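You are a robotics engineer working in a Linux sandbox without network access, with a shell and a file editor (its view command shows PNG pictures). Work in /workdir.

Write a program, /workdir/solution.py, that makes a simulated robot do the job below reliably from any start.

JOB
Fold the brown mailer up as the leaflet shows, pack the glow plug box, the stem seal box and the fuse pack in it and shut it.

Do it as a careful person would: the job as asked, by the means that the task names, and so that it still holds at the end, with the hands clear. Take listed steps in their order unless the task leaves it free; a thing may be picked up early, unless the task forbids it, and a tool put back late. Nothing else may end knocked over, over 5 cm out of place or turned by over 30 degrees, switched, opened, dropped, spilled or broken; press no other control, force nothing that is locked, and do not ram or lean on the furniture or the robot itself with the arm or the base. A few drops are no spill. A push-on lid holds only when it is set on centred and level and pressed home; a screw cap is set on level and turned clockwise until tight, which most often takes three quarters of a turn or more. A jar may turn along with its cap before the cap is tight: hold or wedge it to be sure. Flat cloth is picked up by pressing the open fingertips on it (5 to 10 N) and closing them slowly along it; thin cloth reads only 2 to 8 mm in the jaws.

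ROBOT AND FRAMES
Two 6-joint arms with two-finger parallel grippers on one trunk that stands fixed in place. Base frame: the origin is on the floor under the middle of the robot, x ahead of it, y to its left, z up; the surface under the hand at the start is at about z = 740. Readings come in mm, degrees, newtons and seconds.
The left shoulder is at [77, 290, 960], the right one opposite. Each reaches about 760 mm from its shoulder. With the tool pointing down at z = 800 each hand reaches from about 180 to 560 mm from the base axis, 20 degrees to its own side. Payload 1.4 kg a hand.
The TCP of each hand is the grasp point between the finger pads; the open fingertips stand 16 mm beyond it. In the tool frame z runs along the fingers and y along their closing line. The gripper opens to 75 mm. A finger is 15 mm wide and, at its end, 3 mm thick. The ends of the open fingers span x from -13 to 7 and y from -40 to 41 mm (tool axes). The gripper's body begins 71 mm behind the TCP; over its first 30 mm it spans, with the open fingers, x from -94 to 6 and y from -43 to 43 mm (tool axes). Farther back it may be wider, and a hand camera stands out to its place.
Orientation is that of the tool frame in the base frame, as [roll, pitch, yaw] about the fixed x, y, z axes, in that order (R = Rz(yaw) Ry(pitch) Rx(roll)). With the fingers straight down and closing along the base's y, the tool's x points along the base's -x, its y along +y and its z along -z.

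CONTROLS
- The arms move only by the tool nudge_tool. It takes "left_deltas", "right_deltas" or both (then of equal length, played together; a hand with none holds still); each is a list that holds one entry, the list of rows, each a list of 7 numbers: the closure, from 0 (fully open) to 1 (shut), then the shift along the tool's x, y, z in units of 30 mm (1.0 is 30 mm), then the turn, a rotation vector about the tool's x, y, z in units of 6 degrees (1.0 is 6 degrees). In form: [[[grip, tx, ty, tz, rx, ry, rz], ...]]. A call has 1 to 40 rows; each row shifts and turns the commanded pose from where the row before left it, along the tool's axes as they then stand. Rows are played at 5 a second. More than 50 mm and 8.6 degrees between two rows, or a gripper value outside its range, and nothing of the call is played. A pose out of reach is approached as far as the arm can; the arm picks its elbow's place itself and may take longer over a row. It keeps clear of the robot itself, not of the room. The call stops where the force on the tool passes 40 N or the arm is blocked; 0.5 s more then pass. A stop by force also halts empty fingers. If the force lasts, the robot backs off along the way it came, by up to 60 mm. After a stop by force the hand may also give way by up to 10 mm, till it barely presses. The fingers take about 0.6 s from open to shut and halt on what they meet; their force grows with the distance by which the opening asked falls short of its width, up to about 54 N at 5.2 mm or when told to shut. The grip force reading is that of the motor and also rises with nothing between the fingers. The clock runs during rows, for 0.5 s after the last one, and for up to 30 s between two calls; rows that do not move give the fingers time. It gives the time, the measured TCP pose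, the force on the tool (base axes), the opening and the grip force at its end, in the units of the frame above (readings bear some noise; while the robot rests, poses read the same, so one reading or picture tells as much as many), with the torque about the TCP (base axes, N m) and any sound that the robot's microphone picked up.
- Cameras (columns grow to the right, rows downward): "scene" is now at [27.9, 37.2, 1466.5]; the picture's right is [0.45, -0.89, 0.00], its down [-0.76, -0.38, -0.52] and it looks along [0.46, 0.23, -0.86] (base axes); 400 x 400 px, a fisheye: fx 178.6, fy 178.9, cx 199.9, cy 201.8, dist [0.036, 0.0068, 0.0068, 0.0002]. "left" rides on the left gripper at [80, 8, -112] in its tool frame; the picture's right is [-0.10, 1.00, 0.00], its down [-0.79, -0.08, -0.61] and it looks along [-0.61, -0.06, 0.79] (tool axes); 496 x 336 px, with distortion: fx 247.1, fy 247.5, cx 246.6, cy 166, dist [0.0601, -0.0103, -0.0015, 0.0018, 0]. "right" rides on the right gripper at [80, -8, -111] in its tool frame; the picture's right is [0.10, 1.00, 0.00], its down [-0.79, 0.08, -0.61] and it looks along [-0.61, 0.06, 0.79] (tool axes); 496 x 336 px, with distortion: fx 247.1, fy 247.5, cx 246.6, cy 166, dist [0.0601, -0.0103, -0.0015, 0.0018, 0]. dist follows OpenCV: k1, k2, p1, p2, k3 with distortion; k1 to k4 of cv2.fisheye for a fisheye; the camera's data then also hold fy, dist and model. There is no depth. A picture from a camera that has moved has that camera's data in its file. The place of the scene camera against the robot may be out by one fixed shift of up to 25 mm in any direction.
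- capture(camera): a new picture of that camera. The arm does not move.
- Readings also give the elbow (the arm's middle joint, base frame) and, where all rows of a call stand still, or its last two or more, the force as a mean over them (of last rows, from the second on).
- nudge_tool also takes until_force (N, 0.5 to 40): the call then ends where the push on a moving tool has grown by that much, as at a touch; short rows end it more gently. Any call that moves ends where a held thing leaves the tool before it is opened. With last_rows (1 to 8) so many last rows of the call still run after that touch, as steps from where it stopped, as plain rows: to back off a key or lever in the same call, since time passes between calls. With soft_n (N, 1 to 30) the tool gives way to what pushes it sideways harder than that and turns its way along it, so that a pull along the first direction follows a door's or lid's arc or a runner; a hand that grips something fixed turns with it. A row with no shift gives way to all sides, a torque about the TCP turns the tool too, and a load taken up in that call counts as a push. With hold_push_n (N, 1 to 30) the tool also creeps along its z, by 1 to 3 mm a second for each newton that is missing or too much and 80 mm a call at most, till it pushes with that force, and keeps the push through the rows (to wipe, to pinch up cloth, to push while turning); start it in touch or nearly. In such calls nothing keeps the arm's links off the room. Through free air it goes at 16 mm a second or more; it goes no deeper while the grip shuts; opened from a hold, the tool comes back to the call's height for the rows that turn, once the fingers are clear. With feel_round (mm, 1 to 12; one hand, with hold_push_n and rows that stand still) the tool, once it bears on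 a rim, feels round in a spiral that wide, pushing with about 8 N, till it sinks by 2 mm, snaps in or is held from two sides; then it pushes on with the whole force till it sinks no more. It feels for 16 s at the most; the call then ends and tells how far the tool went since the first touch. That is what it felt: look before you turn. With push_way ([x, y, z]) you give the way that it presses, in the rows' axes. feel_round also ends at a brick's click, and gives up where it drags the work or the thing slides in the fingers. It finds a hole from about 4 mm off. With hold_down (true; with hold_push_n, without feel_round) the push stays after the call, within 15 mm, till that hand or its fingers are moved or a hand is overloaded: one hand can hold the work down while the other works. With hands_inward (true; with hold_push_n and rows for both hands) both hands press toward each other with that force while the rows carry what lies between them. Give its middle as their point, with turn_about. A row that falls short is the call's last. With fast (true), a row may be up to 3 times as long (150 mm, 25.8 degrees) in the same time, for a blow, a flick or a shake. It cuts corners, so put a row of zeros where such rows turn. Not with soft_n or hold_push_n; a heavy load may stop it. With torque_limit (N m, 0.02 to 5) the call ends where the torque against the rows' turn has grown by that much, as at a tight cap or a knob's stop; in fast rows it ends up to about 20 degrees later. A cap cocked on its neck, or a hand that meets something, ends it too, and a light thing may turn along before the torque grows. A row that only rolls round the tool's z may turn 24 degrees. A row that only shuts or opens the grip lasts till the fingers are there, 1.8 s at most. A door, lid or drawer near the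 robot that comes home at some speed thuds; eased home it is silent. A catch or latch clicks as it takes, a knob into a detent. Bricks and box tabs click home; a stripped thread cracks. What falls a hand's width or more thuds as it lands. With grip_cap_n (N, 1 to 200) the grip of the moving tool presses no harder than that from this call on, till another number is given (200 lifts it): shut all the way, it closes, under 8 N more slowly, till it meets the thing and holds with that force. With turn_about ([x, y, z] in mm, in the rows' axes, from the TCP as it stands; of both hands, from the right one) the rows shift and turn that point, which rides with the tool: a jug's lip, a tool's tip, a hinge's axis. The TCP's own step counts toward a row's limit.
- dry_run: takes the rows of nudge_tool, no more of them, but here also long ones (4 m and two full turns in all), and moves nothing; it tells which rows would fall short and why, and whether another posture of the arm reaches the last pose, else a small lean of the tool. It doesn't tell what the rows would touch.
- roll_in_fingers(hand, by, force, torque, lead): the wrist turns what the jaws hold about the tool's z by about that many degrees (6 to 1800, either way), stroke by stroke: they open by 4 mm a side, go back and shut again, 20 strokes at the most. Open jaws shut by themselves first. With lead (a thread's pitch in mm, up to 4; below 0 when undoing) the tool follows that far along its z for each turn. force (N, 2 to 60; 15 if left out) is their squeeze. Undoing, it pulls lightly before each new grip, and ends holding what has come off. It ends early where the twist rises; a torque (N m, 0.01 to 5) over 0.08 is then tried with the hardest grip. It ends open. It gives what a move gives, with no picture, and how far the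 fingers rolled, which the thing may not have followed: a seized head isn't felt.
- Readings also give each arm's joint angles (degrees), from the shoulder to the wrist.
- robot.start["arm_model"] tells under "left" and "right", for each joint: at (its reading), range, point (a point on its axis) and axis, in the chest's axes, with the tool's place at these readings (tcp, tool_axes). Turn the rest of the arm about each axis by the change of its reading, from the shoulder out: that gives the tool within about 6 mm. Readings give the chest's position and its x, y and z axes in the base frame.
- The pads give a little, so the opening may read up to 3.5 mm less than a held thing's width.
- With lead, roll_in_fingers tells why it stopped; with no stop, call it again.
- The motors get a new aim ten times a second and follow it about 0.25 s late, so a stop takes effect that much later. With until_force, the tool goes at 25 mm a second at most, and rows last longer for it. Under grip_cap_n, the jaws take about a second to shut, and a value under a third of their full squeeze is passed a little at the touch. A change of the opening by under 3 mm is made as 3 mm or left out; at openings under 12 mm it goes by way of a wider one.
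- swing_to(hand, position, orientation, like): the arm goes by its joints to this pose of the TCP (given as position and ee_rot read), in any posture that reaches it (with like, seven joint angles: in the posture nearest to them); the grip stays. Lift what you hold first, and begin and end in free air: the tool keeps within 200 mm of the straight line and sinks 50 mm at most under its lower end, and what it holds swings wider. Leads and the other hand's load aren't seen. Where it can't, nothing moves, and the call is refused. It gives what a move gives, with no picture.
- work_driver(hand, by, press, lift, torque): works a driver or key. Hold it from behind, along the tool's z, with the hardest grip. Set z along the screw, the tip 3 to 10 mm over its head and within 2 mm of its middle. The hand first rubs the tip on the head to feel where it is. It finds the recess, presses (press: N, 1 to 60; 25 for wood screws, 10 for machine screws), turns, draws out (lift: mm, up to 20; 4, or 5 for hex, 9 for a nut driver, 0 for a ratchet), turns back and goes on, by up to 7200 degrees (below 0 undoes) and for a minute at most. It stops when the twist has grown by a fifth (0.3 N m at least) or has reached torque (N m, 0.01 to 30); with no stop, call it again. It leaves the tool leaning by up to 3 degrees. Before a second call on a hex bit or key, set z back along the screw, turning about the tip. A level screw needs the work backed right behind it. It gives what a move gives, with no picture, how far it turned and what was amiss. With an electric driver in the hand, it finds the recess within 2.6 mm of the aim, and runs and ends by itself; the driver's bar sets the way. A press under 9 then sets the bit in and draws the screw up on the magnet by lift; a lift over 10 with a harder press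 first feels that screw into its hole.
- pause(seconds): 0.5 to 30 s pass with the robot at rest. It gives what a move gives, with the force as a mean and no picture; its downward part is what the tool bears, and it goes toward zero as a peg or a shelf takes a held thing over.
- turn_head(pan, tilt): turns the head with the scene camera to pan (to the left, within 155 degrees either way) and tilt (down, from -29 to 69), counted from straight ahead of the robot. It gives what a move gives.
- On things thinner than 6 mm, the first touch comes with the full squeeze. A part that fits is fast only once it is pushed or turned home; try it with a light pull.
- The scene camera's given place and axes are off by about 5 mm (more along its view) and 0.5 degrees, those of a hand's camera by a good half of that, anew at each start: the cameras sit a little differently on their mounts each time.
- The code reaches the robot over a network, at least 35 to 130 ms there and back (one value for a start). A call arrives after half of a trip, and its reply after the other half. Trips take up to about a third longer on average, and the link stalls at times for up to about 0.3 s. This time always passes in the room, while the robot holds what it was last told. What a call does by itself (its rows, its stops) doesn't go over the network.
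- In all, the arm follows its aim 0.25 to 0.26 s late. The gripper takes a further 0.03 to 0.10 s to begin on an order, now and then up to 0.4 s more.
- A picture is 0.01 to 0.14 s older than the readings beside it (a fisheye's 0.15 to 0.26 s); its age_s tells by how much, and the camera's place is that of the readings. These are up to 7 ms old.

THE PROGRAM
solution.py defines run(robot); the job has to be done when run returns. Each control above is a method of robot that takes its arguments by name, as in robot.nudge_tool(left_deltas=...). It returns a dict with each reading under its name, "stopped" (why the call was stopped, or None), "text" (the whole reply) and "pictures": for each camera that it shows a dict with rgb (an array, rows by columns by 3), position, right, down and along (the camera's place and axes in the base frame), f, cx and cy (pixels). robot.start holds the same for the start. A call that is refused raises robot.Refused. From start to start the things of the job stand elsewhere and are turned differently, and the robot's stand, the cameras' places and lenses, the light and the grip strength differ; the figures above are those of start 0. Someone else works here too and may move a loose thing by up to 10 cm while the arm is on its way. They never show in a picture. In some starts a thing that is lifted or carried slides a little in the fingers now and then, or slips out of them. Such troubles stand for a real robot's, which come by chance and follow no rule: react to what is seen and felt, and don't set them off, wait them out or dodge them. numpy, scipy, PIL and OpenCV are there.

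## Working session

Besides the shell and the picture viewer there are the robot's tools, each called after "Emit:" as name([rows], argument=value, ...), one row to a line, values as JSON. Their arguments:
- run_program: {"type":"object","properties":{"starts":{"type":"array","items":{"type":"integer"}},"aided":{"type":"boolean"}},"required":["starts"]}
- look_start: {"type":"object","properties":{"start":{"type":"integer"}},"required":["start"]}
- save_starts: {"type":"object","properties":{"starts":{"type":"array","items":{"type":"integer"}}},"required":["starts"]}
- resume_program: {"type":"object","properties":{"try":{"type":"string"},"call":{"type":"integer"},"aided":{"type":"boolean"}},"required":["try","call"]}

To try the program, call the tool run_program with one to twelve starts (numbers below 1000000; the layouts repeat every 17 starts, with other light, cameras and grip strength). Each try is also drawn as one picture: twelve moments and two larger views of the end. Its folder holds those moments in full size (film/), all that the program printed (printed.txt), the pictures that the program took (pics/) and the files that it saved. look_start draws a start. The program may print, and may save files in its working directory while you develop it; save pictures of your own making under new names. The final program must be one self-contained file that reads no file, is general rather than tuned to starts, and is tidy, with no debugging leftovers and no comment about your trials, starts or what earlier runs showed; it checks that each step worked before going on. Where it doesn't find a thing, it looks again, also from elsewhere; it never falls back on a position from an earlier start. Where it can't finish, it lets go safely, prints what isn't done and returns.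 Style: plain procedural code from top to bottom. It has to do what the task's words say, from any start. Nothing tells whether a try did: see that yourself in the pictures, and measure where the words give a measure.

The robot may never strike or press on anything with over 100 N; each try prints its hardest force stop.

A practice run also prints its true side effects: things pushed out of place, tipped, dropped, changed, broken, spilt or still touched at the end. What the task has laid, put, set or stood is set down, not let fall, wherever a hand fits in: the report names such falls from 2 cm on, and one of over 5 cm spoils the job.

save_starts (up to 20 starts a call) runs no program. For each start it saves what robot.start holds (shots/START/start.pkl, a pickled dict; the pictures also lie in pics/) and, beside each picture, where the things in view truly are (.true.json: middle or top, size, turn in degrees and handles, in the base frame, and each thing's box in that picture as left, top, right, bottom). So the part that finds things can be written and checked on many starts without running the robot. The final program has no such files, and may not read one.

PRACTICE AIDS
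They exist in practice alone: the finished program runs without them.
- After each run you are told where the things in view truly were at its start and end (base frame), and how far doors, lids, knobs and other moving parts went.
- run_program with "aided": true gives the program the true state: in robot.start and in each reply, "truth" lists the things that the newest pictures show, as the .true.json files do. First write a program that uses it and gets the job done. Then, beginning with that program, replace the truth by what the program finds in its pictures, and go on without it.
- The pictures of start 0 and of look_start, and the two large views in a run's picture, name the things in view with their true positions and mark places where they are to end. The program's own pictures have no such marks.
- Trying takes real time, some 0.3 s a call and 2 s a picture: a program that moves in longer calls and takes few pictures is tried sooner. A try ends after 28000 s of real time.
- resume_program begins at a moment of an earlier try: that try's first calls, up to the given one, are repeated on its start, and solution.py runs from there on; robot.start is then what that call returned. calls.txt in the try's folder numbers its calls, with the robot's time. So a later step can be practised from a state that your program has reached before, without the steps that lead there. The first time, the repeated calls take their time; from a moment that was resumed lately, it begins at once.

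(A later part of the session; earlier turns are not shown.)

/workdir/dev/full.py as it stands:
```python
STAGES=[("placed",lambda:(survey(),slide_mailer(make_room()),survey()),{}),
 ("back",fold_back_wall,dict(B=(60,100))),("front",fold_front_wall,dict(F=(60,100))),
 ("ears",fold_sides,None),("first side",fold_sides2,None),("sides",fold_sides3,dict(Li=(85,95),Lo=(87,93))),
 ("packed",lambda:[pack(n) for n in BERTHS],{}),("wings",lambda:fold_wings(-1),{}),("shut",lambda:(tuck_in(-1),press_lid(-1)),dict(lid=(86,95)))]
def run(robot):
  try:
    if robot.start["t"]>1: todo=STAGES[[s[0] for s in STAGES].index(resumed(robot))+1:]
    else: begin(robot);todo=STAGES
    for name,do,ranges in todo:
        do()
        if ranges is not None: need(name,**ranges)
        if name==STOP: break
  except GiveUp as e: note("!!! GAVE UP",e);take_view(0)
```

```bash
cd /workdir && wc -l src/* dev/full.py && ls runs | tail -12
```

```text
  310 src/10_base.py
  373 src/20_vision.py
   81 src/25_cartons.py
   85 src/30_steps.py
   87 src/35_carry.py
  151 src/37_room.py
  154 src/40_walls.py
  224 src/50_sides.py
   29 src/60_pack.py
  121 src/70_lid.py
   57 src/devhead.py
   13 dev/full.py
 1685 total
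061_start1723
061_start1724
061_start1727
061_start1728
062_start1735
062_start1737
062_start1738
062_start1742
062_start1746
062_start1748
062_start1749
062_start1750
```

```bash
cd /workdir && cat src/10_base.py && cat dev/full.py && cat src/devhead.py && cat dev/build.py
```

```text
"""Fold a roll-end mailer, pack three small cartons into it and shut it.

Lengths are in mm, angles in degrees, forces in newtons. The box frame has its origin on the
table under the middle of the mailer's bottom, X to the right, Y toward the lid and Z up.
A side is +1 (right) or -1 (left); it names a hand as well as a half of the mailer.
"""
import re
from functools import lru_cache

import cv2
import numpy as np
from scipy.ndimage import minimum_filter
from scipy.spatial import cKDTree

TABLE = 740.0
HANDS = {-1: "left", 1: "right"}
X, Y, Z = np.eye(3)
TIP = 16.0 * Z
HAND_CORNERS = np.array([(88, 0, -118), (-94, 43, -60), (-94, -43, -60), (6, 43, -60), (6, -43, -60), (-44, 0, -150)])
JOINTS = [0, 1, 3, 4, 5, 6]
STIFFNESS = np.array([380.0, 400.0, 400.0, 15.0, 14.0, 10.0])
SAG = np.array([0.0, -0.25, 0.45, 1.3, 0.1, 1.4])
HOME_POSTURE = np.array([0.0, 30.0, 85.0, 65.0, 90.0, 0.0])
EASY_POSTURE = np.array([10.0, 20.0, 90.0, 50.0, 90.0, 0.0])

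# What is known so far: readings, commands, the calibration, the mailer's place and its folds.
now = {}


class GiveUp(Exception):
    """A step cannot be finished."""


# ---------------------------------------------------------------- geometry

def vec(*values):
    return np.array(values, float)


def unit(v):
    return np.asarray(v, float) / np.linalg.norm(v)


def sin(degrees):
    return np.sin(np.radians(degrees))


def cos(degrees):
    return np.cos(np.radians(degrees))


def rot(turn):
    """Rotation matrix of a rotation vector in degrees."""
    return cv2.Rodrigues(np.radians(np.asarray(turn, float)))[0]


def turn_of(matrix):
    """Rotation vector of a rotation matrix, in degrees."""
    return np.degrees(cv2.Rodrigues(np.ascontiguousarray(matrix))[0].ravel())


def aim(pointing, slant):
    """Tool axes from where the fingers point and where their slanted side faces."""
    z = unit(pointing)
    y = unit(np.cross(slant, z))
    return np.column_stack([np.cross(y, z), y, z])


def box_frame():
    x, y, yaw = now["box"]
    return vec(x, y, TABLE), rot(yaw * Z)


def to_box(point):
    origin, axes = box_frame()
    return (point - origin) @ axes


# ---------------------------------------------------------------- the arms

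def arm_chain(side, angles):
    """TCP, tool axes, joint axes and joint points of an arm at these joint angles."""
    model = now["arm_model"][HANDS[side]]
    turned, shift, axes, points = np.eye(3), now["chest"], [], []
    for angle, j in zip(angles, JOINTS):
        axis, point = unit(model["axis"][j]), vec(*model["point"][j])
        axes.append(turned @ axis)
        points.append(turned @ point + shift)
        step = rot(axis * (angle - model["at"][j]))
        shift, turned = turned @ (point - step @ point) + shift, turned @ step
    tool = turned @ np.array(model["tool_axes"]).T
    return turned @ model["tcp"] + shift, tool, np.array(axes), np.array(points)


def arm_angles(side, place, tool, angles=EASY_POSTURE):
    """Joint angles that bring the TCP to a pose."""
    for _ in range(60):
        tcp, axes_now, axes, points = arm_chain(side, angles)
        miss = np.r_[place - tcp, 200 * np.radians(turn_of(tool @ axes_now.T))]
        if np.linalg.norm(miss) < 0.5:
            break
        slope = np.vstack([np.cross(axes, tcp - points).T, 200 * axes.T])
        step = np.linalg.solve(slope.T @ slope + 25 * np.eye(6), slope.T @ miss)
        angles = angles + np.degrees(step) * min(1, 0.4 / np.abs(step).max())
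        angles[2] = max(angles[2], 8)
    return angles


def arm_errors(side, calibration):
    """An arm's share of the calibration: joint offsets, camera mount, and the TCP's error in the home posture."""
    return np.split(calibration[:15] if side < 0 else calibration[15:30], [6, 12])


@lru_cache
def home_slopes(side):
    """How far a degree of each joint moves the TCP in the home posture."""
    tcp, _, axes, points = arm_chain(side, HOME_POSTURE)
    return np.radians(np.cross(axes, tcp - points))


def arm_shift(side, angles, calibration):
    """The rigid motion (turn, shift) from where the hand is read to where it truly is."""
    offsets, _, shift = arm_errors(side, calibration)
    tcp, tool, axes, points = arm_chain(side, angles)
    lever = np.cross(axes, points - tcp - tool @ vec(-20, 0, -110))[:, 2] / 300
    turned, shift = np.eye(3), shift - offsets @ home_slopes(side)
    for axis, point, error in zip(axes, points, offsets + SAG * lever):
        step = rot(axis * error)
        shift, turned = turned @ (point - step @ point) + shift, turned @ step
    return turned, shift


def read_pose(side, reading):
    """TCP, tool axes and joint angles as a reading gives them."""
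    hand = HANDS[side]
    roll, pitch, yaw = reading[hand + "_ee_rot"]
    tool = rot(yaw * Z) @ rot(pitch * Y) @ rot(roll * X)
    return vec(*reading[hand + "_position"]), tool, vec(*reading[hand + "_joint angles"])[JOINTS]


def tip_of(side, offset=(0, 0, 0)):
    """Where the middle of the fingertips (or a point beside it) now is, in the box frame."""
    tcp, tool, angles = read_pose(side, now["reading"])
    turned, shift = arm_shift(side, angles, now["calibration"])
    return to_box(turned @ (tcp + tool @ (TIP + offset)) + shift)


def opening_of(side):
    return now["reading"][HANDS[side] + "_opening"]


def has_card(side):
    return 1 < opening_of(side) < 9


def command_for(side, tip, tool, push, angles):
    """The command that truly brings the fingertips to a pose and lets them push with a force."""
    wanted = tip - tool @ TIP
    place, axes_read = wanted, tool
    for _ in range(2):
        angles = arm_angles(side, place, axes_read, angles)
        turned, shift = arm_shift(side, angles, now["calibration"])
        place, axes_read = (wanted - shift) @ turned, turned.T @ tool
    _, _, axes, points = arm_chain(side, angles)
    give = np.cross(axes, tip - points) @ push / 1000 / STIFFNESS
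    return place + give @ np.cross(axes, place - points), rot(np.degrees(give @ axes)) @ axes_read, angles


def take_stock(side):
    """Go on from where a hand is, as at the start or after a call that ended early."""
    tcp, tool, angles = read_pose(side, now["reading"])
    turned, shift = arm_shift(side, angles, now["calibration"])
    opening = now["goal"][side][2] if side in now["goal"] else opening_of(side)
    now["command"][side] = tcp, tool, angles
    now["goal"][side] = turned @ (tcp + tool @ TIP) + shift, turned @ tool, opening, np.zeros(3)


def pose(tip, tool, opening, push=(0, 0, 0)):
    """A waypoint from fingertip place, tool axes, opening and push, all in the box frame."""
    origin, axes = box_frame()
    return origin + axes @ vec(*tip), axes @ tool, opening, axes @ vec(*push)


def shifted(side, by, opening=None):
    """The hand's last waypoint, shifted along the box's axes and without a push."""
    tip, tool, last_opening, _ = now["goal"][side]
    return tip + box_frame()[1] @ vec(*by), tool, last_opening if opening is None else opening, np.zeros(3)


def beside(waypoint, by):
    """A waypoint shifted along the box's axes."""
    return waypoint[0] + box_frame()[1] @ vec(*by), *waypoint[1:]


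def lag_of(side):
    """How far the fingertips have stayed behind their last waypoint, along the box's axes."""
    return to_box(now["goal"][side][0]) - tip_of(side)


def between(a, b, share):
    tool = a[1] @ rot(share * turn_of(a[1].T @ b[1]))
    return a[0] + share * (b[0] - a[0]), tool, b[2], a[3] + share * (b[3] - a[3])


def fine_steps(paths, step, turn):
    """Cut the hands' ways through their waypoints into short steps, as many for each hand."""
    paths = {side: [now["goal"][side]] + (path if isinstance(path, list) else [path])
             for side, path in paths.items()}
    goals = {side: [] for side in paths}
    for leg in range(1, max(map(len, paths.values()))):
        ends = {side: (path[min(leg, len(path)) - 1], path[min(leg, len(path) - 1)]) for side, path in paths.items()}
        count = max(max(np.linalg.norm(b[0] - a[0]) / step, np.linalg.norm(turn_of(a[1].T @ b[1])) / turn,
                        np.linalg.norm(b[3] - a[3]) / 6, 1) for a, b in ends.values())
        count = int(np.ceil(count - 1e-6))
        for side, (a, b) in ends.items():
            goals[side] += [between(a, b, (i + 1) / count) for i in range(count)]
    return goals


def rows_for(goals):
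    """Each hand's rows for these steps, and for each row the number of its step."""
    rows, steps = {side: [] for side in goals}, []
    for number, batch in enumerate(zip(*goals.values())):
        starts = {side: now["command"][side] for side in goals}
        for side, goal in zip(goals, batch):
            now["goal"][side] = goal
            now["command"][side] = command_for(side, goal[0], goal[1], goal[3], starts[side][2])
        spans = {side: (now["command"][side][0] - start[0], turn_of(start[1].T @ now["command"][side][1]))
                 for side, start in starts.items()}
        parts = int(max(max(np.linalg.norm(s) / 48, np.linalg.norm(t) / 8.4) for s, t in spans.values())) + 1
        steps += [number] * parts
        for side, (shift, turning) in spans.items():
            grip = float(np.clip(1 - now["goal"][side][2] / 75, 0, 1))
            for part in range(parts):
                axes = starts[side][1] @ rot(turning * part / parts)
                rows[side].append([grip, *(shift @ axes / parts / 30).tolist(), *(turning / parts / 6).tolist()])
    return rows, steps


def move(paths, step=30.0, turn=7.0, rest=0, **options):
    """Play waypoints for one hand or both, in step with each other. Tells whether all was played."""
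    goals = fine_steps(paths, step, turn)
    rows, steps = rows_for(goals)
    steps += steps[-1:] * rest
    for own in rows.values():
        own += [[own[-1][0]] + [0.0] * 6] * rest
    for first in range(0, len(steps), 40):
        deltas = {HANDS[side] + "_deltas": [own[first:first + 40]] for side, own in rows.items()}
        reading = now["reading"] = now["robot"].nudge_tool(**deltas, **options)
        now["clicks"] += reading["text"].count("click")
        if not reading["stopped"] and "short by" not in reading["text"]:
            continue
        report(paths, True)  #dev
        idle = {side: now["goal"][side] for side in HANDS if side not in paths}
        for side in HANDS if reading["stopped"] else paths:
            take_stock(side)
        let_slip = re.search(r"in row (\d+).*left the tool", reading["text"])
        if let_slip:
            reached = steps[first + int(let_slip[1]) - 1]
            return move({**idle, **{side: own[reached:] for side, own in goals.items()}}, step, turn, rest, **options)
        assert not DEV.get("strict", 0)  #dev
        if any(goal[3].any() for goal in idle.values()):
            move(idle)
        return False
    report(paths)  #dev
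    return True


def travel(goals):
    """Take hands through free air by turning all joints evenly, which keeps the joints off their ends."""
    paths = {}
    for side, (tip, tool, opening, push) in goals.items():
        stations = np.linspace(now["command"][side][2], arm_angles(side, tip - tool @ TIP, tool), 6)[1:-1]
        poses = [arm_chain(side, angles)[:2] for angles in stations]
        paths[side] = [(tcp + axes @ TIP, axes, opening, push) for tcp, axes in poses] + [goals[side]]
    return move(paths, step=45, rest=1)


def push_of(side):
    """The force with which a hand pushes, in the box frame."""
    return -vec(*now["reading"][HANDS[side] + "_contact_force"]) @ box_frame()[1]


def bear_down(side, force, depth=25.0):
    """Lower a hand till it presses down with a force. Tells whether it came to press within a depth."""
    while force + push_of(side)[2] > 2:
        drop = min((force + push_of(side)[2]) / 4, 3)
        depth -= drop
        if depth < 0:
            return False
        move({side: shifted(side, -drop * Z)}, rest=1)
    return True


def set_jaws(side, opening, rest=3, **options):
    move({side: (*now["goal"][side][:2], opening, now["goal"][side][3])}, rest=rest, **options)


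def joint_room(side, waypoint):
    """How many degrees all joints keep from their ends at a waypoint; below zero if it is out of reach."""
    tcp, tool, angles = command_for(side, *waypoint[:2], np.zeros(3), EASY_POSTURE)
    low, high = np.array(now["arm_model"][HANDS[side]]["range"])[JOINTS].T
    x, y, z = (tcp + HAND_CORNERS @ tool.T).T
    at_trunk = np.any((x < 190) & (np.abs(y) < 470) & (z < 880))
    too_far = np.linalg.norm(arm_chain(side, angles)[0] - tcp) > 2
    return min(*(angles - low), *(high - angles), angles[2] - 15) - 80 * (at_trunk or too_far)


def wait(seconds):
    now["reading"] = now["robot"].pause(seconds=seconds)
STAGES=[("placed",lambda:(survey(),slide_mailer(make_room()),survey()),{}),
 ("back",fold_back_wall,dict(B=(60,100))),("front",fold_front_wall,dict(F=(60,100))),
 ("ears",fold_sides,None),("first side",fold_sides2,None),("sides",fold_sides3,dict(Li=(85,95),Lo=(87,93))),
 ("packed",lambda:[pack(n) for n in BERTHS],{}),("wings",lambda:fold_wings(-1),{}),("shut",lambda:(tuck_in(-1),press_lid(-1)),dict(lid=(86,95)))]
def run(robot):
  try:
    if robot.start["t"]>1: todo=STAGES[[s[0] for s in STAGES].index(resumed(robot))+1:]
    else: begin(robot);todo=STAGES
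    for name,do,ranges in todo:
        do()
        if ranges is not None: need(name,**ranges)
        if name==STOP: break
  except GiveUp as e: note("!!! GAVE UP",e);take_view(0)
import pickle as _pk, glob as _gl, sys as _sys
np.set_printoptions(precision=1, suppress=True, linewidth=220)
DEV = {"log": None, "views": [], "marks": {}, "truth": {}}
SHORT = {"front wall": "F", "back wall": "B", "lid": "lid", "tuck flap": "tuck"}
for _s in ("left", "right"):
    for _k, _v in {"front ear": "fe", "back ear": "be", "outer wall": "o", "wall top": "t", "inner wall": "i", "lid wing": "w"}.items():
        SHORT[_s + " " + _k] = _s[0].upper() + _v
def note(*a):
    if DEV["log"] is None: DEV["log"] = open("log.txt", "w")
    print(*a, file=DEV["log"], flush=True)
def truth(name, r=None):
    return next((t for t in (r or now["reading"]).get("truth", []) if t["name"] == name), None)
def parts(r=None, changed=False):
    r = r or now["reading"]; m = truth("brown mailer", r); d = {}
    if m: d["box"] = f"({m['centre'][0]:.0f},{m['centre'][1]:.0f},{m['yaw']:.0f}" + (f" z{m['centre'][2]-741:.0f} t{m['tilt']}" if m["tilt"] or m["centre"][2] > 742 else "") + ")"
    d.update({SHORT[t['name'][13:]] + "=": f"{t['now']:.0f}".replace("-0", "0") for t in sorted(r.get("truth", []), key=lambda t: t["name"]) if "now" in t})
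    old = DEV.setdefault("old", {})
    out = " ".join(k + v for k, v in d.items() if (v != old.get(k, "0") if changed else v != "0"))
    old.update(d)
    return out
def report(paths, bad=False):
    r = now["reading"]; f = _sys._getframe(2)
    name = f.f_code.co_name
    extra = [l.replace("the held thing left the tool; the commanded pose is now the measured one", "LEFT")[:150] for l in r["text"].split("\n") if not l.startswith(("stops so far", "t:", "left_", "right_", "chest", "head", "left joints", "right joints"))]
    if name in DEV.get("quiet", ("travel", "withdraw", "bear_down")) and not extra: return
    if name in ("set_jaws", "travel"): name = f.f_back.f_code.co_name
    s = f"{r['t']:.0f} {name[:10]} "
    for side in paths:
        h = HANDS[side]
        s += f"{h[0]}{tip_of(side).round()} e{(tip_of(side) - to_box(now['goal'][side][0])).round()} F{-(r[h + '_contact_force'] @ box_frame()[1]).round()} o{r[h + '_opening']:.0f} "
    note(s, parts(changed=True), *(["!!"] if extra and "heard" not in extra[0] else []), *extra)
    if (truth("brown mailer") or {"tilt": 0})["tilt"] > 25: note("!!! FAILED tipped"); raise GiveUp("tipped")
def keep_view(view, reply):
    DEV["views"].append(dict(view, truth=reply.get("truth"), now={k: _pk.loads(_pk.dumps(v)) for k, v in now.items() if k not in ("robot", "reading")}))
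    _pk.dump(DEV["views"][-1], open(f"view{len(DEV['views']) - 1:03d}.pkl", "wb"))
def _key(r): return (r["t"], *r["left_position"], *r["right_position"])
def mark(name):
    wait(0.5); now["mark"] = name
    DEV["marks"][_key(now["reading"])] = _pk.dumps({k: v for k, v in now.items() if k not in ("robot", "reading")})
    _pk.dump(DEV["marks"], open("marks.pkl", "wb"))
    parts(changed=True); note("=== MARK", name, "t", now["reading"]["t"], " ".join(k + v for k, v in DEV["old"].items() if k == "box" or abs(float(v)) > 3).replace("box(", "("), "own", now["box"].round())
def resumed(robot):
    k = np.array(_key(robot.start))
    M = [(np.abs(np.array(m) - k).sum(), -i, f, m, d) for i, f in enumerate(sorted(_gl.glob("/workdir/runs/*/marks.pkl"))) for m, d in _pk.load(open(f, "rb")).items()]
    best = min(M, key=lambda m: m[:2])
    note("resumed", best[2][14:], round(best[0], 1))
    now["clicks"] = 0
    now.update(_pk.loads(best[4]))
    now["robot"], now["reading"] = robot, robot.start
    return now.get("mark")
def need(name, **ranges):
    take_view(0); mark(name); parts(changed=True)
    seen = [SHORT[t['name'][13:]] for t in now["reading"].get("truth", []) if "now" in t]
    for k, (lo, hi) in ranges.items():
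        v = DEV.get("old", {}).get(k + "=")
        if v is not None and k in seen and not lo <= float(v) <= hi:
            note("!!! FAILED", name, k, v); raise GiveUp(name)
"""build.py [final] < extra code : concatenates src/ into solution.py"""
import sys,glob,re
final=len(sys.argv)>1 and sys.argv[1]=='final'
src=[open(f).read() for f in sorted(glob.glob('/workdir/src/[0-9]*.py'))]
if final: text=''.join(l for l in ''.join(src).splitlines(True) if not l.rstrip().endswith('#dev'))
else: text=''.join(src)+'\n'+open('/workdir/src/devhead.py').read()+sys.stdin.read()
compile(text,'solution.py','exec')
open('/workdir/solution.py','w').write(text)
```

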